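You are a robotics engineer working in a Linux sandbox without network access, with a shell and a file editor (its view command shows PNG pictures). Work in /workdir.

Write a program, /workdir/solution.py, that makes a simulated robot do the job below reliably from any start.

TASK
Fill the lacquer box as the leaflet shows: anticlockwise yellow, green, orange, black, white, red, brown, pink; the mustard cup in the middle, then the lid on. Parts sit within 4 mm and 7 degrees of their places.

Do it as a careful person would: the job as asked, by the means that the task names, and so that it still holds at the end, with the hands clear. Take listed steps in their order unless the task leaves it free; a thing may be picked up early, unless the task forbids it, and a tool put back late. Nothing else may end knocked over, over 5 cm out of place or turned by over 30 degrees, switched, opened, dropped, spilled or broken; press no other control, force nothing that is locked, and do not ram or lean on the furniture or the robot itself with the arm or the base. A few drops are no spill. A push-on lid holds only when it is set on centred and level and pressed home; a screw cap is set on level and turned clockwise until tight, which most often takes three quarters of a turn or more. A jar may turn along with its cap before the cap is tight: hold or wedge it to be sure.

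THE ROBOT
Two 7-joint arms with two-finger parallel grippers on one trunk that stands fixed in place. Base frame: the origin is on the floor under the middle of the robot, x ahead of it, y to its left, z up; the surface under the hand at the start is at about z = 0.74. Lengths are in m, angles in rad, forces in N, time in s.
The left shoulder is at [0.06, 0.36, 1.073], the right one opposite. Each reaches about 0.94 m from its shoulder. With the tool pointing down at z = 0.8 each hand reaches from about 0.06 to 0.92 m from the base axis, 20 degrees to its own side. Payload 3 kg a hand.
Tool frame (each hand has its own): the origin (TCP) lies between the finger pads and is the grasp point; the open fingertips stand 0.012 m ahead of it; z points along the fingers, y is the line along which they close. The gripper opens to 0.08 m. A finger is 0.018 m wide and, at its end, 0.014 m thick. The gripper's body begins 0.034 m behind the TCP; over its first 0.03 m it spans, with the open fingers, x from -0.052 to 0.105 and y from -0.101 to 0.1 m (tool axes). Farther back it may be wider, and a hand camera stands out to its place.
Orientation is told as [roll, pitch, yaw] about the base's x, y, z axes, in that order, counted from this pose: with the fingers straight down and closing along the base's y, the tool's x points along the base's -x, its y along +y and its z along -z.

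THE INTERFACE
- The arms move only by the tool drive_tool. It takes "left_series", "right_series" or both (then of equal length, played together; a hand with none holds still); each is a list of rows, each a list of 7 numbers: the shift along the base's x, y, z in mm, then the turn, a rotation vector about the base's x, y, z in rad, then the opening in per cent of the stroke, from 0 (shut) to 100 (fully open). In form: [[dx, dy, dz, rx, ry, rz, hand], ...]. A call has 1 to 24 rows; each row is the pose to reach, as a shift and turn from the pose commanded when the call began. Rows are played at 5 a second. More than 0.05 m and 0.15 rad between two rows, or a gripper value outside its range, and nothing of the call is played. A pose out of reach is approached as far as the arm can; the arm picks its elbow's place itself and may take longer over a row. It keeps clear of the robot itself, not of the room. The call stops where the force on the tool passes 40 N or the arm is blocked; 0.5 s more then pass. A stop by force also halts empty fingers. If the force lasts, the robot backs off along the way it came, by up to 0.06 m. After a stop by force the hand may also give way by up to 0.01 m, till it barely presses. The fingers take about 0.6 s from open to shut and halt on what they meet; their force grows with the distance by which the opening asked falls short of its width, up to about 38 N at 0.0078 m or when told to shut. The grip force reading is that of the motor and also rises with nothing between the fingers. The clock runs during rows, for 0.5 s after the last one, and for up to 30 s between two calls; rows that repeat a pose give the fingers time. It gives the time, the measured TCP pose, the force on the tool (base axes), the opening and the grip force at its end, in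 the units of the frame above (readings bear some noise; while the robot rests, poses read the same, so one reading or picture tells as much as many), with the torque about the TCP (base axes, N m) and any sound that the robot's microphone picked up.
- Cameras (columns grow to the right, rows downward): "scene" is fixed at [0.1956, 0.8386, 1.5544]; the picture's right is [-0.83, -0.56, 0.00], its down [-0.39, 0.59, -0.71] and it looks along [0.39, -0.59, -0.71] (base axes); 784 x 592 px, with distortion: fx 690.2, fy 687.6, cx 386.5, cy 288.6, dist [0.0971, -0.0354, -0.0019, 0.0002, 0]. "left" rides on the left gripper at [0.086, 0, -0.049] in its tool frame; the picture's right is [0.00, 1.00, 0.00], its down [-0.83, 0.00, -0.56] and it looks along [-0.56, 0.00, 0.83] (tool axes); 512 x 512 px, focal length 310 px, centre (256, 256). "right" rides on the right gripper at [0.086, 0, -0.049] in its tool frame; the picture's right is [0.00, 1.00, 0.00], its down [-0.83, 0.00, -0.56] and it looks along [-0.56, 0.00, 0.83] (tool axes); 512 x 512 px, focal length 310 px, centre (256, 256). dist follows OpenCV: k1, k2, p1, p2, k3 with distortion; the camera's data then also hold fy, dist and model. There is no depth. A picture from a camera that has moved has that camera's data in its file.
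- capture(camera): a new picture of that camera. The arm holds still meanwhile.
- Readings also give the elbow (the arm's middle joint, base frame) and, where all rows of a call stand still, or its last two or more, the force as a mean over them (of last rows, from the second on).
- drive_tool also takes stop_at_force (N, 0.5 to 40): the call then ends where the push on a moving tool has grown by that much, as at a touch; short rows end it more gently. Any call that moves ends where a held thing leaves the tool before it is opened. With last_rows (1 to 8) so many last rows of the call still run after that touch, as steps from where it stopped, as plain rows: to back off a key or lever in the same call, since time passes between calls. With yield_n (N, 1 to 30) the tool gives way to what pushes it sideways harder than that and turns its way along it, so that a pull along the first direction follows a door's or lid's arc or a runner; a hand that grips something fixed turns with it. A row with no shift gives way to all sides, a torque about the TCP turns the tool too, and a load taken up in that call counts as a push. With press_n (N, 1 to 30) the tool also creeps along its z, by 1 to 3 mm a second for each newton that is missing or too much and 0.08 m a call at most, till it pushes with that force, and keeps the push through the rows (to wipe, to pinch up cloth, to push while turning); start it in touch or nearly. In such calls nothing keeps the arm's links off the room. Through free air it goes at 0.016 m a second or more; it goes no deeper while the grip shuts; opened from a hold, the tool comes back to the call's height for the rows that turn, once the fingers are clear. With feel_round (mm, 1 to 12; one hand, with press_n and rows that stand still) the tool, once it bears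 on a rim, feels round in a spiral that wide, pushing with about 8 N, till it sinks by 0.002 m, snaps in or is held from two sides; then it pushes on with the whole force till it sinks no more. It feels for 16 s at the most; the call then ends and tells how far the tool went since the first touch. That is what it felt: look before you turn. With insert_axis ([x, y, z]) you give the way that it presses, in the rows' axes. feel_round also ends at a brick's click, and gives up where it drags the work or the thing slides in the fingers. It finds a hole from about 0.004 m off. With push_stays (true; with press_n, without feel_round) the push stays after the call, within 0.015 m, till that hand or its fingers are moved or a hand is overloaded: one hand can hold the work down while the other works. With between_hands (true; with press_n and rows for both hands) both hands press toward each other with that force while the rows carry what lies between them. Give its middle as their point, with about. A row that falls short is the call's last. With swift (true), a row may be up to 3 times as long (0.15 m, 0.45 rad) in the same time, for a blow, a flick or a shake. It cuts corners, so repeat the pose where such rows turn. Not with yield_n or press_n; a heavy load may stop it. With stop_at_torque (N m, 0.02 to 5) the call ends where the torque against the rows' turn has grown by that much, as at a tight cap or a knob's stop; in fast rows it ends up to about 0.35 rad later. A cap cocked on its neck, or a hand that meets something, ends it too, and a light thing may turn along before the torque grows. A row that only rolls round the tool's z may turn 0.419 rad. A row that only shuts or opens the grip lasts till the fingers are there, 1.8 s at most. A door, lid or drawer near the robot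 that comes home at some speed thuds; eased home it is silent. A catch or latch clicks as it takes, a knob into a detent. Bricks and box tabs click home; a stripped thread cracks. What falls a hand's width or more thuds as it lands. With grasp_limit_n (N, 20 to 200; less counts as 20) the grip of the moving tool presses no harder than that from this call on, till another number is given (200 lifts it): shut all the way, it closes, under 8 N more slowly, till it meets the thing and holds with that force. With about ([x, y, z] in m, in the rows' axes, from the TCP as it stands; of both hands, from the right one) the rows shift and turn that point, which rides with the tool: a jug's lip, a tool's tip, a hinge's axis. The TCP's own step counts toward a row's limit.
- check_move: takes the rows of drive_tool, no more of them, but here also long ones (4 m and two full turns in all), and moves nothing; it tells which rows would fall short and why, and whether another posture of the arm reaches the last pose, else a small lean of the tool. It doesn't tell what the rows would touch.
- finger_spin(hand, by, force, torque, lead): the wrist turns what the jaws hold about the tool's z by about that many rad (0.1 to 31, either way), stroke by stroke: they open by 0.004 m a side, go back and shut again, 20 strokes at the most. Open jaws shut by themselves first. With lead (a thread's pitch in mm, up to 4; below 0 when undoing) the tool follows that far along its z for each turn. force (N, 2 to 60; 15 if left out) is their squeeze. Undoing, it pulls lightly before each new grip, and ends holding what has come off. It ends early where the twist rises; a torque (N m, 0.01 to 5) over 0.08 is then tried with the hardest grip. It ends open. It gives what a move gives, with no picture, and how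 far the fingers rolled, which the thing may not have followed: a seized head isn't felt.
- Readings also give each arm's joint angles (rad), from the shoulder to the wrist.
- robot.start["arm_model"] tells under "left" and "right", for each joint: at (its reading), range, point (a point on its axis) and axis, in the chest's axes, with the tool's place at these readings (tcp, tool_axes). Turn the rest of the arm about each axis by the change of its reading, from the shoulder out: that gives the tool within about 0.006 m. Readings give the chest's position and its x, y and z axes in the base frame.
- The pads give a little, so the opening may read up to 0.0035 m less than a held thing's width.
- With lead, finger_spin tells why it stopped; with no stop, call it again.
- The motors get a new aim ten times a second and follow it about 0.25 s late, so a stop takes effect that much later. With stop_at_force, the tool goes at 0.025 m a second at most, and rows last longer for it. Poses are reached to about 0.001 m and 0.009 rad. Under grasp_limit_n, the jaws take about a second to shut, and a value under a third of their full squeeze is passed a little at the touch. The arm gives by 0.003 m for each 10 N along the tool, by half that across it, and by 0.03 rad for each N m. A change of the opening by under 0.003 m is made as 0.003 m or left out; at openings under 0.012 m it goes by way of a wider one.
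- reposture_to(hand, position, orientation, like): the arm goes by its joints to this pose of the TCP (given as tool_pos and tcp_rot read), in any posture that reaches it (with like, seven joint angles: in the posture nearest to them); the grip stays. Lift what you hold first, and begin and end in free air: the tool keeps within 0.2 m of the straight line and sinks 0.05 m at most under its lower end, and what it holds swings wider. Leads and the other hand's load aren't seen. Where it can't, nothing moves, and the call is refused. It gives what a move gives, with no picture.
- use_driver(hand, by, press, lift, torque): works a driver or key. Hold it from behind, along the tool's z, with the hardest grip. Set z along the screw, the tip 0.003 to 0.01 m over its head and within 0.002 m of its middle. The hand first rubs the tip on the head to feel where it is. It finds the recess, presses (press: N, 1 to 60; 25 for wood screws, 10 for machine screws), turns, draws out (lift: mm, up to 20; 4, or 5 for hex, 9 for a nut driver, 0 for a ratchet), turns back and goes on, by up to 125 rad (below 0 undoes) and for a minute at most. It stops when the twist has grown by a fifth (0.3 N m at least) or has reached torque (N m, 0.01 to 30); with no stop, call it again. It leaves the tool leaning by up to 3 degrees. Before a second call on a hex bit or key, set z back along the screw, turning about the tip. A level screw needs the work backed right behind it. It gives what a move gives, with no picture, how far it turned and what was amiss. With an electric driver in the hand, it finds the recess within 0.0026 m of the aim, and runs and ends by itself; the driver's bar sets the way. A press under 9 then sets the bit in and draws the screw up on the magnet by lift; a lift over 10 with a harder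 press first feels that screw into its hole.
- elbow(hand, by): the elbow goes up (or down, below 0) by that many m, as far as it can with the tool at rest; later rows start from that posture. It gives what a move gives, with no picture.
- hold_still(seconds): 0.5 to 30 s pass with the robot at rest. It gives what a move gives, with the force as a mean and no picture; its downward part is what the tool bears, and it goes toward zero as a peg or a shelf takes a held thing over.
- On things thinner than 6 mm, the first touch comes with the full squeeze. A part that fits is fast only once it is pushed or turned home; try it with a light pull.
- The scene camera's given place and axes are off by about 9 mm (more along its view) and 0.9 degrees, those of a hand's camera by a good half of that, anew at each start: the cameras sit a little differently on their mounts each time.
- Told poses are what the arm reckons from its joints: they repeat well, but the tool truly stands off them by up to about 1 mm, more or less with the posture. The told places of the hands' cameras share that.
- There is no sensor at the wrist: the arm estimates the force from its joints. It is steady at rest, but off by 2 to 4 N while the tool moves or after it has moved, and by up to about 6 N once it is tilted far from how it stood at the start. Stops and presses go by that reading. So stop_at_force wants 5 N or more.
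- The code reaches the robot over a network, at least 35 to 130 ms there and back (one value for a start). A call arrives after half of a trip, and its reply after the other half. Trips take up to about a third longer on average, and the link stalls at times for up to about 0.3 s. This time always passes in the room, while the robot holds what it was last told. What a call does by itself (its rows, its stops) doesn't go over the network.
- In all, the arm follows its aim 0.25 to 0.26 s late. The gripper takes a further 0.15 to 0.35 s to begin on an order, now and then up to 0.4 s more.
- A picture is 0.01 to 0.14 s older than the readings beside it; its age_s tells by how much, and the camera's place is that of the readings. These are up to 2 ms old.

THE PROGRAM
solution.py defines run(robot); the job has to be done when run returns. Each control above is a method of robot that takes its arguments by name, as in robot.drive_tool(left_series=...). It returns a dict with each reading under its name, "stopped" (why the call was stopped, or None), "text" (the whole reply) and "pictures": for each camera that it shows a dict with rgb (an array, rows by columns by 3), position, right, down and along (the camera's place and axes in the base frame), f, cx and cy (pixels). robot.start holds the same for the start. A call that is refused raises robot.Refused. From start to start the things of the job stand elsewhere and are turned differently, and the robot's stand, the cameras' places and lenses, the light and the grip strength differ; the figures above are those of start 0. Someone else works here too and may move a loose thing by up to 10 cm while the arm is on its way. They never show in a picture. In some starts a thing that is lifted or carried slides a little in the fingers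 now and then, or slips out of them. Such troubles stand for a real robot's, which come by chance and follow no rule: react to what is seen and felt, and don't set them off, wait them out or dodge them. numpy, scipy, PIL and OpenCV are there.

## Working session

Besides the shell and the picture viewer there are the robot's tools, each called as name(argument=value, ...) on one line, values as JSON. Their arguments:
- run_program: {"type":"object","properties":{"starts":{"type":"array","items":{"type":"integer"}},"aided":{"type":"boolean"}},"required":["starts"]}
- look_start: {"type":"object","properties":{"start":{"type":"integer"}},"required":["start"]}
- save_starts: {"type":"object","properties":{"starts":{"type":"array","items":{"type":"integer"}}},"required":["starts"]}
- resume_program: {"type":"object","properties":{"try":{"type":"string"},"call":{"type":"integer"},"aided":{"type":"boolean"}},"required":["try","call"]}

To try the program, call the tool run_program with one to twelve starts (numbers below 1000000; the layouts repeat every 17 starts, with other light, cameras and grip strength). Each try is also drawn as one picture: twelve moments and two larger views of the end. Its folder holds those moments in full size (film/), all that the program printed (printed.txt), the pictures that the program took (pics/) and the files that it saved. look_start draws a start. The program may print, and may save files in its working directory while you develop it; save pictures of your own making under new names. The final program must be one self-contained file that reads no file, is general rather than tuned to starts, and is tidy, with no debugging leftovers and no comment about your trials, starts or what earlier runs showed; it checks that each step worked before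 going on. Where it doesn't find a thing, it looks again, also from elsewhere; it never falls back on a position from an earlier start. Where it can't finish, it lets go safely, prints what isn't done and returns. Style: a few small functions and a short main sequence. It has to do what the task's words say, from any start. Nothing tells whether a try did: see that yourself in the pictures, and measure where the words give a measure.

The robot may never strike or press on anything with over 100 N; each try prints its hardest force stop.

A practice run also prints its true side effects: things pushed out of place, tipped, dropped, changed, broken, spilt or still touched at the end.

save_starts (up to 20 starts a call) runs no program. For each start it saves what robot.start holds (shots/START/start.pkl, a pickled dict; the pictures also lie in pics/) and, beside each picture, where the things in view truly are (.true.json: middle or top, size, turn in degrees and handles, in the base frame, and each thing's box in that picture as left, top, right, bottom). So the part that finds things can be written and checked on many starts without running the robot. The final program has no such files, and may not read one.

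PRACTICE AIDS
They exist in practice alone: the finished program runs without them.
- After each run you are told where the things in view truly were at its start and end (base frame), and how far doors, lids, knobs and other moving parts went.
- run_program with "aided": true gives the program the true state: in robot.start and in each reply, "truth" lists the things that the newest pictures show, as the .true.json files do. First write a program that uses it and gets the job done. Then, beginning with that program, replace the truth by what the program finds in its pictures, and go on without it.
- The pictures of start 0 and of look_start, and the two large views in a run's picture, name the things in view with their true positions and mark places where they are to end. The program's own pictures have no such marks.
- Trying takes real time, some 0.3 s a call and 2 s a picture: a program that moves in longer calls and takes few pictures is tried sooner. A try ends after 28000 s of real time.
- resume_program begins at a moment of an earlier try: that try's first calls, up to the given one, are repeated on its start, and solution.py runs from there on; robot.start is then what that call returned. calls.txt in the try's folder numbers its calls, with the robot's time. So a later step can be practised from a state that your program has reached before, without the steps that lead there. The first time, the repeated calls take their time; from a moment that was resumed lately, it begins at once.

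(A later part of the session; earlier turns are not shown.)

run_program(starts=[1,3,5,6,9,10,11,13], aided=true)

```text
start 1: the program ran to its end; ended at 558 s after 233 calls; force stops 0; side effects: none; picture: runs/008_start1/film.png
truly, at the start (base frame, m): egg yolk dish middle [0.708, -0.134, 0.764], turned -23.0 degrees; cucumber dish middle [0.856, -0.203, 0.764], turned -115.0 degrees; carrot dish middle [0.551, -0.086, 0.764], turned -132.0 degrees; mushroom dish middle [0.822, -0.01, 0.764], turned 0.0 degrees; radish dish middle [0.48, 0.004, 0.755], turned 0.0 degrees; red pepper dish middle [0.721, -0.242, 0.764], turned -154.0 degrees; beef dish middle [0.588, -0.184, 0.764], turned 0.0 degrees; shrimp dish middle [0.822, -0.097, 0.764], turned 0.0 degrees; mustard cup middle [0.675, -0.002, 0.772], turned -112.0 degrees; lacquer lid middle [0.669, 0.453, 0.788], turned -85.0 degrees; lacquer box middle [0.705, 0.175, 0.761], turned -90.0 degrees; beige platter board middle [0.705, 0.165, 0.744], turned -90.0 degrees; platter leaflet middle [0.982, 0.164, 0.873], turned -90.0 degrees
truly, at the end (base frame, m): egg yolk dish middle [0.633, 0.176, 0.774], turned -90.0 degrees; cucumber dish middle [0.654, 0.124, 0.774], turned -44.0 degrees; carrot dish middle [0.706, 0.103, 0.774], turned 0.0 degrees; radish dish middle [0.777, 0.175, 0.774], turned 90.0 degrees; red pepper dish middle [0.721, -0.242, 0.764], turned -154.0 degrees; beef dish middle [0.706, 0.247, 0.774], turned 180.0 degrees; shrimp dish middle [0.822, -0.097, 0.764], turned 0.0 degrees; mustard cup middle [0.675, -0.002, 0.772], turned -112.0 degrees; lacquer lid middle [0.669, 0.453, 0.788], turned -85.0 degrees; blue shorts middle [0.669, 0.692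, 0.777], its own corners (two of the hem, then the upper outer ends) [[0.659, 0.646, 0.745], [0.789, 0.655, 0.745], [0.787, 0.76, 0.75], [0.639, 0.785, 0.746]], the middle of its top edge [0.745, 0.712, 0.745], 18% lying open; washing basket middle [0.69, 0.698, 0.78], turned 0.0 degrees
truly, parts that move: hall end sliding door slides from 660 (shut) to 0 (open) mm: 0 at the start, 0 to 0 on the way, 0 at the end
not found: black; not in place: black, red, pink, cup, lid
cpu 148 events: ['lower', 'v51 not held black gap 0.0 q0.40 s0.10 v0.66', 'deliver black']

start 3: the program ran to its end; ended at 431 s after 222 calls; force stops 0; side effects: none; picture: runs/008_start3/film.png
truly, at the start (base frame, m): egg yolk dish middle [0.655, -0.047, 0.764], turned 0.0 degrees; cucumber dish middle [0.838, -0.207, 0.76], turned -70.0 degrees; carrot dish middle [0.542, -0.029, 0.764], turned -33.0 degrees; mushroom dish middle [0.772, 0.04, 0.764], turned 0.0 degrees; radish dish middle [0.501, 0.064, 0.764], turned 7.0 degrees; red pepper dish middle [0.744, -0.183, 0.764], turned 106.0 degrees; beef dish middle [0.375, -0.014, 0.755], turned -88.0 degrees; shrimp dish middle [0.801, -0.051, 0.764], turned 165.0 degrees; mustard cup middle [0.658, 0.056, 0.772], turned -63.0 degrees; lacquer lid middle [0.61, 0.49, 0.788], turned 0.0 degrees; lacquer box middle [0.655, 0.225, 0.761], turned -90.0 degrees; beige platter board middle [0.655, 0.215, 0.744], turned -90.0 degrees; platter leaflet middle [0.928, 0.215, 0.873], turned -90.0 degrees
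truly, at the end (base frame, m): egg yolk dish middle [0.583, 0.226, 0.774], turned -90.0 degrees; cucumber dish middle [0.604, 0.174, 0.774], turned -46.0 degrees; carrot dish middle [0.656, 0.152, 0.774], turned 0.0 degrees; mushroom dish middle [0.706, 0.173, 0.774], turned 45.0 degrees; radish dish middle [0.729, 0.226, 0.774], turned 91.0 degrees; red pepper dish middle [0.705, 0.276, 0.774], turned 135.0 degrees; beef dish middle [0.655, 0.297, 0.774], turned -179.0 degrees; shrimp dish middle [0.604, 0.275, 0.774], turned -135.0 degrees; mustard cup middle [0.655, 0.224, 0.782], turned -113.0 degrees; lacquer lid middle [0.656, 0.225, 0.8], turned 0.0 degrees; lacquer box middle [0.655, 0.225, 0.761], turned -90.0 degrees; beige platter board middle [0.655, 0.215, 0.744], turned -90.0 degrees; blue shorts middle [0.619, 0.742, 0.777], its own corners (two of the hem, then the upper outer ends) [[0.609, 0.696, 0.745], [0.739, 0.705, 0.745], [0.737, 0.81, 0.75], [0.589, 0.835, 0.746]], the middle of its top edge [0.695, 0.762, 0.745], 18% lying open; washing basket middle [0.64, 0.748, 0.78], turned 0.0 degrees
truly, parts that move: hall end sliding door slides from 660 (shut) to 0 (open) mm: 0 at the start, 0 to 0 on the way, 0 at the end
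cpu 45 events: []

start 5: the program ran to its end; ended at 419 s after 218 calls; force stops 0; side effects: none; picture: runs/008_start5/film.png
truly, at the start (base frame, m): egg yolk dish middle [0.668, -0.137, 0.764], turned 178.0 degrees; cucumber dish middle [0.792, -0.26, 0.764], turned -33.0 degrees; carrot dish middle [0.499, -0.151, 0.764], turned -100.0 degrees; mushroom dish middle [0.772, -0.06, 0.764], turned 0.0 degrees; radish dish middle [0.48, -0.017, 0.763], turned 179.0 degrees; red pepper dish middle [0.644, -0.276, 0.764], turned 31.0 degrees; beef dish middle [0.538, -0.234, 0.764], turned 0.0 degrees; shrimp dish middle [0.837, -0.153, 0.761], turned -164.0 degrees; mustard cup middle [0.655, -0.06, 0.772], turned -90.0 degrees; lacquer lid middle [0.655, 0.39, 0.788], turned -90.0 degrees; lacquer box middle [0.655, 0.125, 0.761], turned -90.0 degrees; beige platter board middle [0.655, 0.115, 0.744], turned -90.0 degrees; platter leaflet middle [0.928, 0.115, 0.873], turned -90.0 degrees
truly, at the end (base frame, m): egg yolk dish middle [0.583, 0.125, 0.774], turned -90.0 degrees; cucumber dish middle [0.604, 0.073, 0.774], turned -45.0 degrees; carrot dish middle [0.656, 0.052, 0.774], turned 0.0 degrees; mushroom dish middle [0.707, 0.074, 0.774], turned 45.0 degrees; radish dish middle [0.728, 0.124, 0.774], turned 90.0 degrees; red pepper dish middle [0.707, 0.176, 0.774], turned 135.0 degrees; beef dish middle [0.655, 0.197, 0.774], turned -180.0 degrees; shrimp dish middle [0.604, 0.176, 0.774], turned -135.0 degrees; mustard cup middle [0.655, 0.125, 0.782], turned -132.0 degrees; lacquer lid middle [0.657, 0.125, 0.8], turned -90.0 degrees; blue shorts middle [0.619, 0.642, 0.777], its own corners (two of the hem,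 then the upper outer ends) [[0.609, 0.596, 0.745], [0.739, 0.605, 0.745], [0.737, 0.71, 0.75], [0.589, 0.735, 0.746]], the middle of its top edge [0.695, 0.662, 0.745], 18% lying open; washing basket middle [0.64, 0.648, 0.78], turned 0.0 degrees
truly, parts that move: hall end sliding door slides from 660 (shut) to 0 (open) mm: 0 at the start, 0 to 0 on the way, 0 at the end
cpu 42 events: ['approach black']

start 6: the program ran to its end; ended at 670 s after 364 calls; force stops 0; side effects: none; picture: runs/008_start6/film.png
truly, at the start (base frame, m): egg yolk dish middle [0.7, -0.038, 0.764], turned -81.0 degrees; cucumber dish middle [0.885, -0.148, 0.761], turned -162.0 degrees; carrot dish middle [0.588, 0.003, 0.764], turned 0.0 degrees; mushroom dish middle [0.822, 0.09, 0.764], turned 0.0 degrees; radish dish middle [0.429, 0.122, 0.755], turned -129.0 degrees; red pepper dish middle [0.706, -0.162, 0.761], turned -165.0 degrees; beef dish middle [0.436, -0.09, 0.755], turned -170.0 degrees; shrimp dish middle [0.822, 0.003, 0.764], turned 0.0 degrees; mustard cup middle [0.68, 0.05, 0.772], turned 102.0 degrees; lacquer lid middle [0.656, 0.538, 0.788], turned -174.0 degrees; lacquer box middle [0.705, 0.275, 0.761], turned -90.0 degrees; beige platter board middle [0.705, 0.265, 0.744], turned -90.0 degrees
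truly, at the end (base frame, m): egg yolk dish middle [0.633, 0.274, 0.774], turned -90.0 degrees; cucumber dish middle [0.654, 0.222, 0.774], turned -45.0 degrees; carrot dish middle [0.706, 0.203, 0.774], turned 0.0 degrees; mushroom dish middle [0.757, 0.224, 0.774], turned 45.0 degrees; radish dish middle [0.779, 0.275, 0.774], turned 90.0 degrees; red pepper dish middle [0.757, 0.326, 0.774], turned 135.0 degrees; beef dish middle [0.706, 0.347, 0.774], turned 180.0 degrees; shrimp dish middle [0.654, 0.326, 0.774], turned -135.0 degrees; mustard cup middle [0.706, 0.274, 0.782], turned 101.0 degrees; lacquer lid middle [0.706, 0.275, 0.8], turned -180.0 degrees; lacquer box middle [0.705, 0.275, 0.761], turned -90.0 degrees; beige platter board middle [0.705, 0.265, 0.744], turned -90.0 degrees
truly, parts that move: hall end sliding door slides from 660 (shut) to 0 (open) mm: 0 at the start, 0 to 0 on the way, 0 at the end
cpu 64 events: ['lower', 'v29 not held white gap 0.0176 q0.14 s0.04 v0.52', 'deliver white', 'lower', 'approach green', 'deliver cup']

start 9: the program ran to its end; ended at 457 s after 225 calls; force stops 0; side effects: none; picture: runs/008_start9/film.png
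truly, at the start (base frame, m): egg yolk dish middle [0.655, -0.147, 0.764], turned 0.0 degrees; cucumber dish middle [0.806, -0.24, 0.764], turned -157.0 degrees; carrot dish middle [0.538, -0.147, 0.764], turned 0.0 degrees; mushroom dish middle [0.772, -0.06, 0.764], turned 0.0 degrees; radish dish middle [0.519, -0.058, 0.764], turned 161.0 degrees; red pepper dish middle [0.669, -0.258, 0.764], turned -80.0 degrees; beef dish middle [0.316, -0.183, 0.755], turned 35.0 degrees; shrimp dish middle [0.772, -0.147, 0.764], turned 0.0 degrees; mustard cup middle [0.644, -0.036, 0.772], turned -90.0 degrees; lacquer lid middle [0.655, 0.39, 0.788], turned -90.0 degrees; lacquer box middle [0.655, 0.125, 0.761], turned -90.0 degrees; beige platter board middle [0.655, 0.115, 0.744], turned -90.0 degrees; platter leaflet middle [0.933, 0.072, 0.873], turned -90.0 degrees
truly, at the end (base frame, m): egg yolk dish middle [0.582, 0.125, 0.774], turned -90.0 degrees; cucumber dish middle [0.604, 0.074, 0.774], turned -45.0 degrees; carrot dish middle [0.655, 0.052, 0.774], turned 0.0 degrees; mushroom dish middle [0.707, 0.074, 0.774], turned 45.0 degrees; radish dish middle [0.728, 0.125, 0.774], turned 90.0 degrees; red pepper dish middle [0.707, 0.176, 0.774], turned 135.0 degrees; beef dish middle [0.656, 0.198, 0.774], turned 180.0 degrees; shrimp dish middle [0.604, 0.177, 0.774], turned -135.0 degrees; mustard cup middle [0.656, 0.125, 0.782], turned 42.0 degrees; lacquer lid middle [0.656, 0.125, 0.8], turned -90.0 degrees; blue shorts middle [0.62, 0.641, 0.777], its own corners (two of the hem, then the upper outer ends) [[0.609, 0.596, 0.745], [0.739, 0.605, 0.745], [0.738, 0.709, 0.75], [0.59, 0.735, 0.746]], the middle of its top edge [0.695, 0.662, 0.745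], 18% lying open; washing basket middle [0.64, 0.648, 0.78], turned 0.0 degrees
truly, parts that move: hall end sliding door slides from 660 (shut) to 0 (open) mm: 0 at the start, 0 to 0 on the way, 0 at the end
cpu 45 events: []

start 10: the program ran to its end; ended at 426 s after 216 calls; force stops 0; side effects: none; picture: runs/008_start10/film.png
truly, at the start (base frame, m): egg yolk dish middle [0.655, -0.147, 0.764], turned 0.0 degrees; cucumber dish middle [0.769, -0.275, 0.764], turned -82.0 degrees; carrot dish middle [0.498, -0.148, 0.764], turned -165.0 degrees; mushroom dish middle [0.76, -0.058, 0.764], turned -132.0 degrees; radish dish middle [0.471, -0.023, 0.762], turned -36.0 degrees; red pepper dish middle [0.613, -0.256, 0.764], turned -54.0 degrees; beef dish middle [0.496, -0.239, 0.764], turned 179.0 degrees; shrimp dish middle [0.772, -0.147, 0.764], turned 0.0 degrees; mustard cup middle [0.655, -0.06, 0.772], turned -90.0 degrees; lacquer lid middle [0.635, 0.401, 0.788], turned -93.0 degrees; lacquer box middle [0.655, 0.125, 0.761], turned -90.0 degrees; beige platter board middle [0.655, 0.115, 0.744], turned -90.0 degrees; platter leaflet middle [0.928, 0.115, 0.873], turned -90.0 degrees
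truly, at the end (base frame, m): egg yolk dish middle [0.582, 0.125, 0.774], turned -90.0 degrees; cucumber dish middle [0.604, 0.073, 0.774], turned -45.0 degrees; carrot dish middle [0.656, 0.052, 0.774], turned 1.0 degrees; mushroom dish middle [0.707, 0.073, 0.774], turned 44.0 degrees; radish dish middle [0.728, 0.124, 0.774], turned 90.0 degrees; red pepper dish middle [0.706, 0.176, 0.774], turned 135.0 degrees; beef dish middle [0.654, 0.197, 0.774], turned -180.0 degrees; shrimp dish middle [0.603, 0.176, 0.774], turned -134.0 degrees; mustard cup middle [0.656, 0.125, 0.782], turned 48.0 degrees; lacquer lid middle [0.656, 0.125, 0.8], turned -90.0 degrees; blue shorts middle [0.619, 0.642, 0.777], its own corners (two of the hem, then the upper outer ends) [[0.609, 0.596, 0.745], [0.739, 0.605, 0.745], [0.737, 0.71, 0.75], [0.589, 0.735, 0.746]], the middle of its top edge [0.695, 0.662, 0.745], 18% lying open; washing basket middle [0.64, 0.648, 0.78], turned 0.0 degrees
truly, parts that move: hall end sliding door slides from 660 (shut) to 0 (open) mm: 0 at the start, 0 to 0 on the way, 0 at the end
cpu 39 events: []

start 11: the program ran to its end; ended at 469 s after 242 calls; force stops 0; side effects: none; picture: runs/008_start11/film.png
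truly, at the start (base frame, m): egg yolk dish middle [0.705, 0.003, 0.764], turned 0.0 degrees; cucumber dish middle [0.857, -0.152, 0.763], turned -5.0 degrees; carrot dish middle [0.529, 0.002, 0.763], turned -148.0 degrees; mushroom dish middle [0.789, 0.11, 0.764], turned -170.0 degrees; radish dish middle [0.588, 0.09, 0.764], turned 0.0 degrees; red pepper dish middle [0.696, -0.125, 0.764], turned -67.0 degrees; beef dish middle [0.521, -0.099, 0.761], turned 29.0 degrees; shrimp dish middle [0.806, 0.004, 0.764], turned -40.0 degrees; mustard cup middle [0.705, 0.09, 0.772], turned -90.0 degrees; lacquer lid middle [0.705, 0.54, 0.788], turned -90.0 degrees; lacquer box middle [0.705, 0.275, 0.761], turned -90.0 degrees; beige platter board middle [0.705, 0.265, 0.744], turned -90.0 degrees
truly, at the end (base frame, m): egg yolk dish middle [0.632, 0.275, 0.774], turned -90.0 degrees; cucumber dish middle [0.654, 0.223, 0.774], turned -45.0 degrees; carrot dish middle [0.705, 0.202, 0.774], turned 0.0 degrees; mushroom dish middle [0.757, 0.224, 0.774], turned 45.0 degrees; radish dish middle [0.777, 0.275, 0.774], turned 91.0 degrees; red pepper dish middle [0.757, 0.327, 0.774], turned 135.0 degrees; beef dish middle [0.705, 0.348, 0.774], turned -179.0 degrees; shrimp dish middle [0.655, 0.326, 0.774], turned -135.0 degrees; mustard cup middle [0.705, 0.274, 0.782], turned -146.0 degrees; lacquer lid middle [0.707, 0.275, 0.8], turned -90.0 degrees; lacquer box middle [0.705, 0.275, 0.761], turned -90.0 degrees; beige platter board middle [0.705, 0.265, 0.744], turned -90.0 degrees
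truly, parts that move: hall end sliding door slides from 660 (shut) to 0 (open) mm: 0 at the start, 0 to 0 on the way, 0 at the end; inner hall end sliding door slides from 660 (shut) to 0 (open) mm: 0 at the start, 0 to 0 on the way, 0 at the end
cpu 46 events: ['v16 not held yellow gap 0.0 q0.22 s0.12 v0.62', 'deliver yellow', 'v56 not held red gap 0.0 q0.33 s0.10 v0.57', 'deliver red', 'v66 not held red gap 0.0 q0.23 s0.08 v0.61', 'deliver red']

start 13: the program ran to its end; ended at 3620 s after 1628 calls; force stops 0; side effects: none; picture: runs/008_start13/film.png
truly, at the start (base frame, m): egg yolk dish middle [0.63, -0.189, 0.764], turned -113.0 degrees; cucumber dish middle [0.827, -0.066, 0.764], turned -102.0 degrees; carrot dish middle [0.418, -0.075, 0.755], turned 151.0 degrees; mushroom dish middle [0.772, 0.04, 0.764], turned 0.0 degrees; radish dish middle [0.514, 0.034, 0.764], turned -87.0 degrees; red pepper dish middle [0.748, -0.213, 0.76], turned -179.0 degrees; beef dish middle [0.538, -0.134, 0.764], turned 0.0 degrees; shrimp dish middle [0.655, -0.047, 0.764], turned -82.0 degrees; mustard cup middle [0.653, 0.054, 0.772], turned 28.0 degrees; lacquer lid middle [0.637, 0.498, 0.788], turned 171.0 degrees; lacquer box middle [0.655, 0.225, 0.761], turned -90.0 degrees; beige platter board middle [0.655, 0.215, 0.744], turned -90.0 degrees; platter leaflet middle [0.928, 0.215, 0.873], turned -90.0 degrees
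truly, at the end (base frame, m): egg yolk dish middle [0.582, 0.225, 0.774], turned -88.0 degrees; cucumber dish middle [0.828, -0.066, 0.764], turned -102.0 degrees; radish dish middle [0.551, -0.057, 0.764], turned -87.0 degrees; red pepper dish middle [0.748, -0.215, 0.76], turned 180.0 degrees; beef dish middle [0.539, -0.134, 0.764], turned 0.0 degrees; shrimp dish middle [0.656, -0.047, 0.764], turned -82.0 degrees; mustard cup middle [0.654, 0.054, 0.772], turned 28.0 degrees; lacquer lid middle [0.638, 0.498, 0.788], turned 171.0 degrees; lacquer box middle [0.654, 0.227, 0.761], turned -89.0 degrees; blue shorts middle [0.62, 0.741, 0.777], its own corners (two of the hem, then the upper outer ends) [[0.609, 0.696, 0.745], [0.739, 0.705, 0.745], [0.738, 0.809, 0.75], [0.59, 0.835, 0.746]], the middle of its top edge [0.695, 0.762, 0.745], 18% lying open; beige platter board middle [0.656, 0.215, 0.744], turned -90.0 degrees; washing basket middle [0.64, 0.748, 0.78], turned 0.0 degrees
truly, parts that move: hall end sliding door slides from 660 (shut) to 0 (open) mm: 0 at the start, 0 to 0 on the way, 0 at the end
too many attempts; not in place: white, brown, green, black, red, pink, cup, lid
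cpu 198 events: ['lower', 'lower', 'lower', 'lower', 'lower', 'lower']
```

```bash
cd /workdir; python3 dev/stats.py 008_start1/ 008_start3 008_start5 008_start6 008_start9 008_start10 008_start11 | cut -c1-130; echo == 1; grep -B9 -A5 "EVENT v51" runs/008_start1/log.txt | cut -c1-200; echo == 13; grep -m1 -B12 -A22 "EVENT lower" runs/008_start13/log.txt | cut -c1-200
```

```text
== 1
[131 276s]   lowered (-0.2,0.0,0.5 y0.3 t0.2)
[134 280s]   v47 refresh black True q0.97 s0.80 v1.00 (450.2,79.7,739.3 y-0.0 t0.3) err(1.1,-1.3,-0.7 y-0.0 t0) 
[134 280s] END black seated False (-247.1,186.4,-20.2 y-45.2 t0.5)
[134 280s] PLAN black left cost 0.0 grip (0.0,0.0,30.0 y0.0 t0.0) open 0.072 spot False
[137 287s]   v48 refresh black True q1.00 s0.83 v1.00 (449.2,79.9,739.8 y0.2 t0.1) err(0.1,-1.1,-0.2 y0.2 t0) 
[139 289s]   v49 refresh black True q0.98 s0.83 v1.00 (449.3,79.8,740.1 y0.1 t0.1) err(0.3,-1.2,0.1 y0.1 t0) 
[142 295s]   v50 held black q0.97 s0.73 v0.71 gap 0.0548 change (0.6,-0.0,0.1 y-0.2 t0.4) at (449.1,80.5,739.9 y0.1 t0.1) err(0.0,-0.5,-0.1 y0.1 t0)
[143 298s]   call left ['stopped in row 10 (left hand): the held thing left the tool; the commanded pose is now the measured one'] F [0.3, 0.5, 0.6]
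[143 298s]   move left False {} off (-36.0,26.5,-0.1 y-6.6 t0.2) F [0.3, 0.5, 0.6]
[144 298s] EVENT v51 not held black gap 0.0 q0.40 s0.10 v0.66
[144 298s]   v51 held black q0.40 s0.10 v0.66 gap 0.0 change (-1.1,7.6,-4.6 y5.8 t9.5) at (706.3,121.6,816.3 y44.3 t9.5) err(154.2,29.0,67.1 y-142.7 t180)
[144 298s] EVENT deliver black
[147 301s]   v52 refresh black False q0.56 s0.26 v1.00 (721.3,114.1,818.9 y45.7 t0.3) err(167.4,23.1,69.9 y-141.3 t180) MISSING
[147 301s] END black seated False (-36.5,27.0,61.9 y-6.5 t0.2)
[149 305s]  v53 discover 0 left: ['black']
== 13
[36 79s]       found orange (417.3,-75.5,739.9 y151.3 t0.2) err(-0.7,-0.4,-0.1 y0.3 t0)
[36 79s] PLAN yellow left cost 0.0 grip (0.0,0.0,30.0 y0.0 t0.0) open 0.072 spot False
[39 89s]   v15 refresh yellow True q0.93 s0.66 v1.00 (630.2,-188.7,746.5 y-112.9 t0.1) err(0.2,0.3,-2.5 y0.1 t0) 
[39 89s]   v15 refresh brown True q1.00 s0.82 v0.91 (538.3,-133.9,746.0 y0.2 t0.2) err(0.2,0.2,-3.0 y0.2 t0) 
[39 89s]   v15 refresh red True q0.99 s0.75 v0.64 (747.1,-207.5,744.0 y-178.6 t13.8) err(-0.9,1.9,-1.5 y0.4 t13) 
[41 91s]   v16 refresh yellow True q0.97 s0.76 v1.00 (629.7,-188.7,745.9 y-113.0 t0.2) err(-0.3,0.3,-3.1 y0.0 t0) 
[44 97s]   v17 held yellow q0.65 s0.43 v0.67 gap 0.0545 change (0.8,-0.1,-0.4 y0.2 t0.1) at (630.2,-189.0,745.4 y-112.8 t0.1) err(0.2,-0.1,-3.6 y0.2 t0)
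[46 101s]   v18 held yellow q0.87 s0.60 v0.67 gap 0.0545 change (-0.0,0.1,0.2 y-0.4 t0.3) at (583.3,225.4,820.6 y-90.3 t0.1) err(0.3,-0.6,-3.4 y-0.3 t0)
[46 101s]   v18 refresh box True q0.98 s0.62 v0.56 (655.3,224.5,745.1 y0.1 t0.3) err(0.4,-0.5,-3.9 y0.1 t0) 
[47 107s]   call left ['stopped in row 24 (left hand): the force on the tool changed by as much as was asked; the commanded pose now l'] F [1.1, -0.7, 2.5]
[47 107s]   move left False {'stride': 0.003, 'stop_at_force': 14} off (-1.4,-0.1,4.7 y-0.0 t0.3) F [1.1, -0.7, 2.5]
[47 107s]   lowered (-1.5,-0.2,3.2 y-0.0 t0.3)
[47 107s] EVENT lower
[49 108s]   v19 held yellow q0.91 s0.63 v0.67 gap 0.0545 change (-0.0,-0.0,-0.0 y-0.0 t0.1) at (583.2,222.6,818.3 y-89.9 t0.4) err(0.3,-0.5,-2.7 y0.1 t0)
[49 108s]   v19 refresh box True q0.98 s0.63 v0.56 (655.5,224.6,745.3 y0.1 t0.2) err(0.6,-0.4,-3.7 y0.1 t0) 
[50 114s]   move left False {'stride': 0.003, 'stop_at_force': 14} off (-1.2,0.2,4.5 y-0.1 t0.1) F [0.4, -0.6, 5.7]
[50 114s]   lowered (-1.2,0.2,3.0 y-0.1 t0.1)
[50 114s] EVENT lower
[52 115s]   v20 held yellow q0.85 s0.62 v0.67 gap 0.0545 change (-0.0,-0.0,-0.0 y0.0 t0.0) at (582.4,223.9,816.4 y-89.9 t0.1) err(0.4,-0.1,-3.6 y0.1 t0)
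[52 115s]   v20 refresh box True q0.98 s0.62 v0.56 (655.3,224.8,745.2 y0.2 t0.2) err(0.3,-0.2,-3.8 y0.2 t0) 
[53 121s]   move left False {'stride': 0.003, 'stop_at_force': 14} off (-0.7,0.3,4.8 y-0.2 t0.1) F [2.1, -0.2, 4.4]
[53 121s]   lowered (-0.7,0.2,3.3 y-0.2 t0.1)
[53 121s] EVENT lower
[55 122s]   v21 held yellow q0.83 s0.61 v0.67 gap 0.0545 change (0.0,-0.0,-0.0 y0.0 t0.0) at (582.5,223.8,816.0 y-89.5 t0.4) err(0.6,-0.2,-3.0 y-0.5 t0)
[55 122s]   v21 refresh box True q0.95 s0.62 v0.56 (655.3,224.8,745.4 y0.1 t0.2) err(0.3,-0.2,-3.6 y0.1 t0) 
[56 128s]   move left False {'stride': 0.003, 'stop_at_force': 14} off (-1.2,0.3,4.3 y-0.0 t0.2) F [0.9, -1.1, 3.5]
[56 128s]   lowered (-1.3,0.2,2.8 y-0.0 t0.2)
[59 131s]   v22 refresh yellow True q0.94 s0.52 v0.89 (583.4,225.4,757.0 y-89.5 t0.1) err(0.4,0.4,-2.0 y0.5 t0) 
[59 131s] END yellow seated True (-0.8,0.7,1.4 y0.3 t0.2)
[59 131s] PLAN orange left cost 0.0 grip (0.0,0.0,30.0 y180.0 t0.0) open 0.072 spot False
[61 134s]   v23 refresh orange True q0.95 s0.59 v1.00 (419.9,-73.8,736.5 y151.4 t0.4) err(1.9,1.1,-3.5 y0.4 t0) 
[63 136s]   v24 refresh orange True q0.95 s0.69 v1.00 (420.1,-73.8,737.0 y151.5 t0.5) err(2.0,1.1,-3.0 y0.5 t0) 
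[66 142s]   v25 held orange q0.94 s0.65 v0.66 gap 0.0548 change (-0.1,-0.0,0.0 y-0.2 t0.3) at (419.6,-74.5,736.7 y151.0 t0.0) err(1.6,0.5,-3.3 y0.0 t0)
[69 149s]   v26 held orange q0.84 s0.58 v0.67 gap 0.0548 change (0.1,0.1,-0.1 y0.0 t0.2) at (652.2,153.2,820.9 y0.5 t0.3) err(-0.8,1.2,-3.1 y0.5 t0)
[69 149s]   v26 refresh box True q0.92 s0.57 v0.50 (653.8,226.4,745.1 y-0.2 t0.2) err(-1.2,1.4,-3.9 y-0.2 t0) Traceback (most recent call last):
  File "/workdir/dev/stats.py", line 5, in <module>
    for l in open(d+'/log.txt'):
             ~~~~^^^^^^^^^^^^^^
NotADirectoryError: [Errno 20] Not a directory: 'runs/008_start1/calls.txt/log.txt'
```

```bash
cd /workdir && echo == 6; grep -B7 -A7 "EVENT v29" runs/008_start6/log.txt | cut -c1-190;  grep -B9 -A6 "EVENT deliver cup" runs/008_start6/log.txt | cut -c1-190; echo == 11; grep -B3 -A6 "EVENT v" runs/008_start11/log.txt | cut -c1-190
```

```text
== 6
[66 134s] END orange seated True (0.8,0.6,0.4 y-0.0 t0.2)
[66 134s] PLAN white left cost 0.0 grip (0.0,0.0,30.0 y0.0 t0.0) open 0.072 spot False
[68 138s]   v26 refresh white True q0.98 s0.84 v1.00 (429.0,121.6,739.9 y-128.9 t0.2) err(0.1,-0.3,-0.1 y0.1 t0) 
[70 140s]   v27 refresh white True q0.97 s0.88 v1.00 (429.0,121.7,739.8 y-128.9 t0.1) err(0.0,-0.2,-0.2 y0.1 t0) 
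[73 145s]   v28 held white q0.89 s0.69 v0.70 gap 0.0547 change (-0.3,0.0,0.2 y0.0 t0.2) at (429.6,121.8,739.8 y-128.9 t0.0) err(0.6,-0.2,-0.2 y0.1 t0)
[74 147s]   call left ['stopped in row 6 (left hand): the held thing left the tool; the commanded pose is now the measured one'] F [0.0, -1.1, -0.4]
[74 147s]   move left False {} off (-143.2,324.8,-1.4 y156.7 t0.0) F [0.0, -1.1, -0.4]
[75 147s] EVENT v29 not held white gap 0.0176 q0.14 s0.04 v0.52
[75 147s]   v29 held white q0.14 s0.04 v0.52 gap 0.0176 change (-0.8,2.6,-3.0 y-2.1 t5.1) at (456.8,131.6,817.4 y-115.5 t4.9) err(36.9,-4.3,77.4 y-14.5 t0)
[75 147s] EVENT deliver white
[78 155s]   call left ['stopped in row 3 (left hand): the force on the tool changed by as much as was asked; the commanded pose now li'] F [-1.2, -1.1, 2.7]
[78 155s]   move left False {'stride': 0.003, 'stop_at_force': 14} off (0.6,-0.4,14.2 y0.1 t0.2) F [-1.2, -1.1, 2.7]
[78 155s]   lowered (0.6,-0.6,12.7 y0.1 t0.2)
[78 155s] EVENT lower
[81 158s]   v30 refresh white False q0.25 s0.05 v1.00 (422.7,127.1,749.1 y-127.6 t0.0) err(14.7,-15.9,9.1 y-26.6 t0) MISSING
[198 393s]   lowered (0.9,-0.5,-0.7 y0.1 t0.1)
[201 396s]   v73 refresh pink True q1.00 s0.85 v0.87 (654.0,324.3,759.7 y-135.0 t0.1) err(0.0,-1.6,0.7 y0.0 t0) 
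[201 396s] END pink seated True (0.8,-0.2,0.3 y0.1 t0.0)
[201 396s] PLAN cup left cost 0.0 grip (0.0,0.0,46.0 y45.0 t0.0) open 0.072 spot False
[203 399s]   v74 refresh cup True q1.00 s0.84 v1.00 (680.0,48.7,748.8 y2.9 t0.2) err(-0.0,-1.4,-0.2 y-0.0 t0) 
[205 400s]   v75 refresh cup True q0.97 s0.84 v1.00 (680.2,48.6,748.7 y4.0 t0.1) err(0.2,-1.5,-0.3 y0.0 t0) 
[208 406s]   v76 held cup q0.89 s0.68 v0.74 gap 0.0536 change (0.0,-0.3,-0.1 y0.0 t0.2) at (679.9,48.5,748.9 y4.3 t0.4) err(-0.2,-1.6,-0.1 y-0.0 t0)
[210 409s]   v77 held cup q0.89 s0.77 v0.74 gap 0.0536 change (-0.2,-0.2,0.1 y0.5 t0.4) at (705.7,272.9,820.5 y-44.4 t0.7) err(0.9,-1.1,-0.5 y0.0 t1)
[210 409s]   v77 refresh box False q0.00 s-1.00 v0.00 (706.0,273.3,749.0 y-0.1 t0.0) err(1.0,-1.7,0.0 y-0.1 t0) 
[210 409s] EVENT deliver cup
[213 418s]   lowered (0.4,0.5,0.1 y0.5 t0.2)
[216 421s]   v78 refresh cup True q1.00 s0.85 v1.00 (681.0,49.2,748.9 y5.9 t0.2) err(-0.1,-0.9,-0.1 y-0.0 t0) 
[216 421s] END cup seated False (-24.8,-224.2,-10.5 y6.0 t0.2)
[218 425s]  v79 discover 0 left: []
[218 425s]       found box (705.5,273.0,748.8 y0.4 t0.0) err(0.5,-2.0,-0.2 y0.4 t0)
[218 425s] PLAN cup left cost 0.0 grip (0.0,0.0,46.0 y0.0 t0.0) open 0.072 spot False
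[220 428s]   v80 refresh cup True q1.00 s0.83 v1.00 (681.2,49.1,748.8 y4.7 t0.2) err(0.2,-0.9,-0.2 y0.0 t0) 
[222 430s]   v81 refresh cup True q0.92 s0.71 v1.00 (681.3,48.8,748.9 y1.7 t0.2) err(0.3,-1.1,-0.1 y0.0 t0) 
[225 436s]   v82 held cup q0.94 s0.73 v0.74 gap 0.0533 change (-0.2,-0.2,-0.3 y-0.6 t0.2) at (680.9,48.6,749.1 y1.0 t0.2) err(-0.1,-1.4,0.1 y-0.0 t0)
[227 438s]   v83 held cup q0.91 s0.79 v0.73 gap 0.0533 change (-0.2,0.1,0.0 y0.0 t0.2) at (705.1,274.2,820.7 y-0.5 t0.2) err(0.1,-1.9,-0.3 y0.0 t0)
[227 438s]   v83 refresh box False q0.00 s-1.00 v0.00 (705.5,273.0,749.0 y0.4 t0.0) err(0.5,-2.0,0.0 y0.4 t0) 
[227 438s] EVENT deliver cup
[230 448s]   lowered (0.2,-0.3,2.4 y0.2 t0.3)
[233 452s]   v84 refresh cup True q0.99 s0.81 v1.00 (682.0,48.3,748.9 y1.0 t0.1) err(-0.0,-1.7,-0.1 y-0.0 t0) 
[233 452s] END cup seated False (-24.9,-224.6,-9.9 y0.7 t0.1)
[235 455s]  v85 discover 0 left: []
[235 455s]       found box (705.8,273.1,748.8 y-0.5 t0.0) err(0.8,-1.9,-0.2 y-0.5 t0)
[235 455s] PLAN cup left cost 0.0 grip (0.0,0.0,46.0 y0.0 t0.0) open 0.072 spot False
[237 458s]   v86 refresh cup True q0.95 s0.79 v1.00 (682.0,48.3,748.8 y2.3 t0.1) err(-0.1,-1.7,-0.2 y-0.0 t0) 
[239 460s]   v87 refresh cup True q0.92 s0.72 v1.00 (682.3,48.3,748.7 y1.9 t0.1) err(0.2,-1.7,-0.3 y-0.0 t0) 
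[242 466s]   v88 held cup q0.91 s0.70 v0.73 gap 0.0533 change (-0.3,-0.1,-0.2 y-0.6 t0.1) at (682.1,48.2,749.0 y1.6 t0.1) err(0.1,-0.8,0.0 y0.0 t0)
[244 469s]   v89 held cup q0.89 s0.76 v0.74 gap 0.0533 change (-0.2,-0.0,0.1 y-0.4 t0.1) at (705.0,273.1,820.7 y-1.2 t0.3) err(0.1,-0.8,-0.3 y0.0 t0)
[244 469s]   v89 refresh box False q0.00 s-1.00 v0.00 (705.8,273.1,749.0 y-0.5 t0.0) err(0.8,-1.9,0.0 y-0.5 t0) 
[244 469s] EVENT deliver cup
[247 478s]   lowered (0.9,1.2,-0.1 y-0.4 t0.1)
[250 481s]   v90 refresh cup True q0.98 s0.80 v1.00 (683.7,49.5,748.9 y1.2 t0.1) err(-0.3,-1.5,-0.1 y0.0 t0) 
[250 481s] END cup seated False (-20.3,-223.8,-10.0 y1.6 t0.1)
[252 484s]  v91 discover 0 left: []
[252 484s]       found box (705.9,272.8,749.2 y0.1 t0.0) err(0.9,-2.2,0.2 y0.1 t0)
[252 484s] PLAN cup left cost 0.0 grip (0.0,0.0,46.0 y0.0 t0.0) open 0.072 spot False
[254 487s]   v92 refresh cup True q0.97 s0.80 v1.00 (683.9,49.4,748.9 y1.4 t0.1) err(-0.1,-1.6,-0.1 y-0.0 t0) 
[256 489s]   v93 refresh cup True q0.93 s0.71 v1.00 (683.7,49.3,748.9 y0.9 t0.2) err(-0.3,-1.7,-0.1 y0.0 t0) 
[259 494s]   v94 held cup q0.91 s0.69 v0.74 gap 0.0533 change (0.3,0.1,-0.3 y-0.5 t0.2) at (683.8,49.1,748.9 y0.2 t0.1) err(-0.2,-0.8,-0.1 y0.0 t0)
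[261 497s]   v95 held cup q0.90 s0.78 v0.74 gap 0.0533 change (-0.2,-0.0,0.1 y-0.8 t0.1) at (704.9,273.1,821.0 y-1.6 t0.1) err(-0.0,-1.0,0.0 y0.0 t0)
[261 497s]   v95 refresh box False q0.00 s-1.00 v0.00 (705.9,272.8,749.0 y0.1 t0.0) err(0.9,-2.2,0.0 y0.1 t0) 
[261 497s] EVENT deliver cup
[264 506s]   lowered (-0.1,0.8,2.4 y-0.1 t0.2)
[266 510s]   move left False {} off (-0.5,-0.1,-4.0 y0.0 t0.4) F [-0.2, -1.2, 1.1]
[267 510s]   v96 refresh cup True q0.98 s0.80 v1.00 (684.6,49.9,749.1 y0.2 t0.1) err(0.6,-1.1,0.1 y0.0 t0) 
[267 510s] END cup seated False (-21.8,-222.9,-10.1 y0.1 t0.1)
[269 514s]  v97 discover 0 left: []
[269 514s]       found box (705.9,273.1,748.8 y-0.1 t0.0) err(0.9,-1.9,-0.2 y-0.1 t0)
[269 514s] PLAN cup left cost 0.0 grip (0.0,0.0,46.0 y0.0 t0.0) open 0.072 spot False
[271 517s]   v98 refresh cup True q1.00 s0.80 v1.00 (684.3,50.0,748.9 y1.3 t0.2) err(0.3,-1.0,-0.1 y-0.0 t0) 
[273 519s]   v99 refresh cup True q0.93 s0.72 v1.00 (684.7,49.8,748.9 y1.3 t0.1) err(0.7,-1.2,-0.1 y-0.0 t0) 
[276 524s]   v100 held cup q0.88 s0.66 v0.74 gap 0.0533 change (-0.2,-0.2,-0.0 y-0.4 t0.2) at (684.6,49.9,748.8 y0.8 t0.2) err(0.6,-1.0,-0.2 y-0.0 t0)
[277 526s]   call left ['stopped in row 5 (left hand): the held thing left the tool; the commanded pose is now the measured one'] F [1.6, -0.6, 2.1]
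[277 526s]   move left False {} off (-15.3,-143.2,0.3 y0.6 t0.5) F [1.6, -0.6, 2.1]
[278 526s] EVENT v101 not held cup gap 0.0 q0.28 s0.16 v0.65
[278 526s]   v101 held cup q0.28 s0.16 v0.65 gap 0.0 change (-3.8,0.6,-0.1 y0.0 t6.5) at (688.5,130.4,821.2 y0.6 t6.3) err(5.0,85.6,72.1 y0.0 t0)
[278 526s] EVENT deliver cup
[281 530s]   v102 refresh cup False q0.20 s0.08 v0.95 (699.9,135.5,739.8 y1.9 t0.0) err(13.9,90.5,-9.2 y0.0 t0) MISSING
[281 530s] END cup seated False (-13.4,-143.3,62.6 y0.7 t0.5)
[283 532s]  v103 discover 0 left: []
[283 532s]       found cup (686.3,44.2,749.2 y0.5 t0.2) err(0.3,-0.8,0.2 y0.0 t0)
[283 532s] PLAN cup left cost 0.0 grip (0.0,0.0,46.0 y0.0 t0.0) open 0.072 spot False
[285 535s]   v104 refresh cup True q0.98 s0.82 v1.00 (686.4,44.2,749.0 y2.3 t0.1) err(0.3,-0.8,0.0 y-0.0 t0) 
[287 536s]   v105 refresh cup True q0.93 s0.73 v1.00 (686.2,44.0,749.0 y2.5 t0.1) err(0.2,-1.0,-0.0 y0.0 t0) 
[290 542s]   v106 held cup q0.91 s0.70 v0.74 gap 0.0533 change (0.2,0.0,0.1 y-0.4 t0.2) at (686.2,43.9,748.7 y2.3 t0.0) err(0.2,-1.1,-0.3 y0.0 t0)
[292 545s]   v107 held cup q0.91 s0.77 v0.78 gap 0.0529 change (-0.2,-0.1,-6.2 y-0.8 t0.0) at (705.9,273.5,814.9 y-0.5 t0.4) err(-0.0,-1.6,-0.1 y-0.0 t0)
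[292 545s]   v107 refresh box False q0.00 s-1.00 v0.00 (705.9,273.1,749.0 y-0.1 t0.0) err(0.9,-1.9,0.0 y-0.1 t0) 
[292 545s] EVENT deliver cup
[295 554s]   lowered (1.5,0.2,0.3 y0.2 t0.4)
[298 558s]   v108 refresh cup True q1.00 s0.85 v1.00 (688.3,44.3,749.1 y2.8 t0.1) err(0.2,-1.7,0.1 y0.0 t0) 
[298 558s] END cup seated False (-17.3,-228.8,-9.7 y2.8 t0.1)
[300 561s]  v109 discover 0 left: []
[300 561s]       found box (705.6,273.1,748.9 y0.2 t0.0) err(0.6,-1.9,-0.1 y0.2 t0)
[300 561s] PLAN cup left cost 0.0 grip (0.0,0.0,46.0 y0.0 t0.0) open 0.072 spot False
[302 564s]   v110 refresh cup True q0.98 s0.82 v1.00 (688.1,44.4,749.0 y2.8 t0.1) err(0.0,-1.6,0.0 y-0.0 t0) 
[304 566s]   v111 refresh cup True q0.93 s0.72 v1.00 (688.4,44.3,748.7 y2.7 t0.1) err(0.3,-1.7,-0.3 y-0.0 t0) 
[307 572s]   v112 held cup q0.91 s0.71 v0.73 gap 0.0529 change (0.0,-0.1,-0.5 y0.1 t0.2) at (688.3,44.6,748.8 y2.7 t0.1) err(0.2,-1.4,-0.2 y-0.0 t0)
[309 574s]   v113 held cup q0.91 s0.79 v0.73 gap 0.0529 change (-0.2,-0.0,0.1 y0.9 t0.0) at (705.6,272.6,821.0 y1.0 t0.1) err(0.7,-1.3,0.0 y0.0 t0)
[309 574s]   v113 refresh box False q0.00 s-1.00 v0.00 (705.6,273.1,749.0 y0.2 t0.0) err(0.6,-1.9,0.0 y0.2 t0) 
[309 574s] EVENT deliver cup
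[312 584s]   lowered (0.4,0.1,0.2 y0.3 t0.2)
[315 586s]   v114 refresh cup True q0.96 s0.82 v1.00 (689.6,46.4,749.2 y3.0 t0.1) err(0.5,-1.6,0.2 y0.0 t0) 
[315 586s] END cup seated False (-16.9,-226.6,-9.7 y2.8 t0.1)
[317 590s]  v115 discover 0 left: []
[317 590s]       found box (705.8,273.3,748.8 y-0.2 t0.0) err(0.8,-1.7,-0.2 y-0.2 t0)
[317 590s] PLAN cup left cost 0.0 grip (0.0,0.0,46.0 y0.0 t0.0) open 0.072 spot False
[319 593s]   v116 refresh cup True q0.99 s0.83 v1.00 (689.4,46.4,748.8 y3.8 t0.1) err(0.3,-1.6,-0.2 y-0.0 t0) 
[321 595s]   v117 refresh cup True q0.96 s0.74 v1.00 (689.6,46.3,748.8 y3.4 t0.2) err(0.5,-1.7,-0.2 y-0.0 t0) 
[324 600s]   v118 held cup q0.93 s0.71 v0.74 gap 0.0533 change (0.6,-0.1,-0.2 y-0.7 t0.2) at (689.5,45.6,748.8 y2.6 t0.0) err(-0.5,-1.4,-0.2 y0.0 t0)
[326 603s]   v119 held cup q0.93 s0.79 v0.74 gap 0.0533 change (-0.2,-0.0,0.2 y-0.2 t0.0) at (705.7,273.4,820.6 y-0.0 t0.2) err(0.6,-1.6,-0.4 y0.0 t0)
[326 603s]   v119 refresh box False q0.00 s-1.00 v0.00 (705.8,273.3,749.0 y-0.2 t0.0) err(0.8,-1.7,0.0 y-0.2 t0) 
[326 603s] EVENT deliver cup
[329 612s]   lowered (0.4,0.1,-0.2 y-0.1 t0.1)
[332 615s]   v120 refresh cup True q0.99 s0.83 v1.00 (690.6,45.7,748.9 y2.8 t0.1) err(0.5,-1.3,-0.1 y0.0 t0) 
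[332 615s] END cup seated False (-14.5,-227.6,-10.0 y2.9 t0.1)
[334 618s]  v121 discover 0 left: []
[334 618s]       found box (705.6,273.3,749.0 y-0.7 t0.0) err(0.6,-1.7,0.0 y-0.7 t0)
[334 618s] PLAN cup left cost 0.0 grip (0.0,0.0,46.0 y0.0 t0.0) open 0.072 spot False
== 11
[40 87s]   v15 held yellow q0.88 s0.64 v0.70 gap 0.0546 change (-0.1,-0.1,0.1 y-0.3 t0.3) at (704.6,2.9,749.0 y-0.2 t0.2) err(-0.4,-0.0,-0.0 y-0.2 t0)
[41 88s]   call left ['stopped in row 4 (left hand): the held thing left the tool; the commanded pose is now the measured one'] F [1.5, -0.5, -1.1]
[41 88s]   move left False {} off (249.2,66.8,1.1 y82.5 t0.1) F [1.5, -0.5, -1.1]
[42 88s] EVENT v16 not held yellow gap 0.0 q0.22 s0.12 v0.62
[42 88s]   v16 held yellow q0.22 s0.12 v0.62 gap 0.0 change (2.5,1.8,2.4 y-1.5 t4.5) at (702.0,27.0,823.7 y-9.2 t4.5) err(-3.3,18.9,74.6 y-10.2 t0)
[42 88s] EVENT deliver yellow
[45 92s]   v17 refresh yellow True q0.99 s0.71 v1.00 (704.7,6.9,749.1 y0.4 t0.2) err(-0.4,-0.0,0.1 y-0.6 t0) 
[45 92s] END yellow seated False (267.9,72.7,-10.2 y90.4 t0.2)
[45 92s] PLAN yellow left cost 0.5 grip (0.0,0.0,30.0 y0.0 t0.0) open 0.063 spot False
[47 95s]   v18 refresh yellow True q1.00 s0.84 v1.00 (704.9,7.2,749.3 y0.5 t0.2) err(-0.2,0.2,0.3 y-0.5 t0) 
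--
[150 298s]   v55 held red q0.78 s0.56 v0.68 gap 0.0546 change (-0.6,0.2,-0.6 y-0.4 t0.7) at (697.2,-125.3,749.0 y-67.8 t0.2) err(1.2,-0.2,-0.0 y-0.8 t0)
[151 300s]   call right ['stopped in row 3 (right hand): the held thing left the tool; the commanded pose is now the measured one'] F [0.2, -0.8, 0.0]
[151 300s]   move right False {} off (228.2,-189.3,-3.0 y-62.0 t0.9) F [0.2, -0.8, 0.0]
[152 300s] EVENT v56 not held red gap 0.0 q0.33 s0.10 v0.57
[152 300s]   v56 held red q0.33 s0.10 v0.57 gap 0.0 change (-0.4,1.5,2.3 y-0.1 t7.5) at (676.3,-107.5,822.8 y-62.1 t7.4) err(-24.4,14.7,73.7 y4.9 t0)
[152 300s] EVENT deliver red
[155 304s]   v57 refresh red True q1.00 s0.74 v1.00 (701.4,-125.5,749.1 y-67.4 t0.2) err(1.4,-1.4,0.1 y-0.4 t0) 
[155 304s] END red seated False (-281.3,357.6,-9.8 y157.7 t0.2)
[155 304s] PLAN red right cost 0.0 grip (0.0,0.0,30.0 y0.0 t0.0) open 0.072 spot (444.9,80.0,740.0 y0.0 t0.0)
[157 307s]   v58 refresh red True q0.99 s0.88 v1.00 (701.4,-125.2,748.8 y-67.4 t0.3) err(1.4,-1.1,-0.2 y-0.4 t0) 
--
[178 348s]   v65 held red q0.89 s0.67 v0.68 gap 0.0546 change (0.2,-0.1,0.0 y-0.0 t0.1) at (443.3,80.0,739.7 y0.1 t0.0) err(-0.7,-1.1,-0.3 y0.1 t0)
[179 354s]   call left ['stopped in row 24 (left hand): the held thing left the tool; the commanded pose is now the measured one'] F [0.0, -1.2, -2.0]
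[179 354s]   move left False {} off (-0.1,0.8,0.1 y0.1 t0.3) F [0.0, -1.2, -2.0]
[180 354s] EVENT v66 not held red gap 0.0 q0.23 s0.08 v0.61
[180 354s]   v66 held red q0.23 s0.08 v0.61 gap 0.0 change (-0.3,0.4,-0.8 y1.5 t6.6) at (755.7,326.2,820.0 y136.5 t6.4) err(0.2,-0.2,60.9 y1.5 t0)
[180 354s] EVENT deliver red
[183 358s]   v67 refresh red True q1.00 s0.60 v0.88 (755.9,327.1,759.6 y135.0 t0.1) err(-1.0,0.1,0.6 y0.0 t0) 
[183 358s] END red seated True (0.7,-0.6,0.4 y0.1 t0.1)
[183 358s] PLAN pink left cost 2.8 grip (0.0,0.0,30.0 y-170.0 t12.0) open 0.080 spot (444.9,160.0,740.0 y-180.0 t0.0)
[186 366s]   v68 refresh pink True q1.00 s0.79 v1.00 (805.8,4.1,748.9 y-39.7 t0.1) err(-0.2,0.1,-0.1 y0.3 t0) 
```

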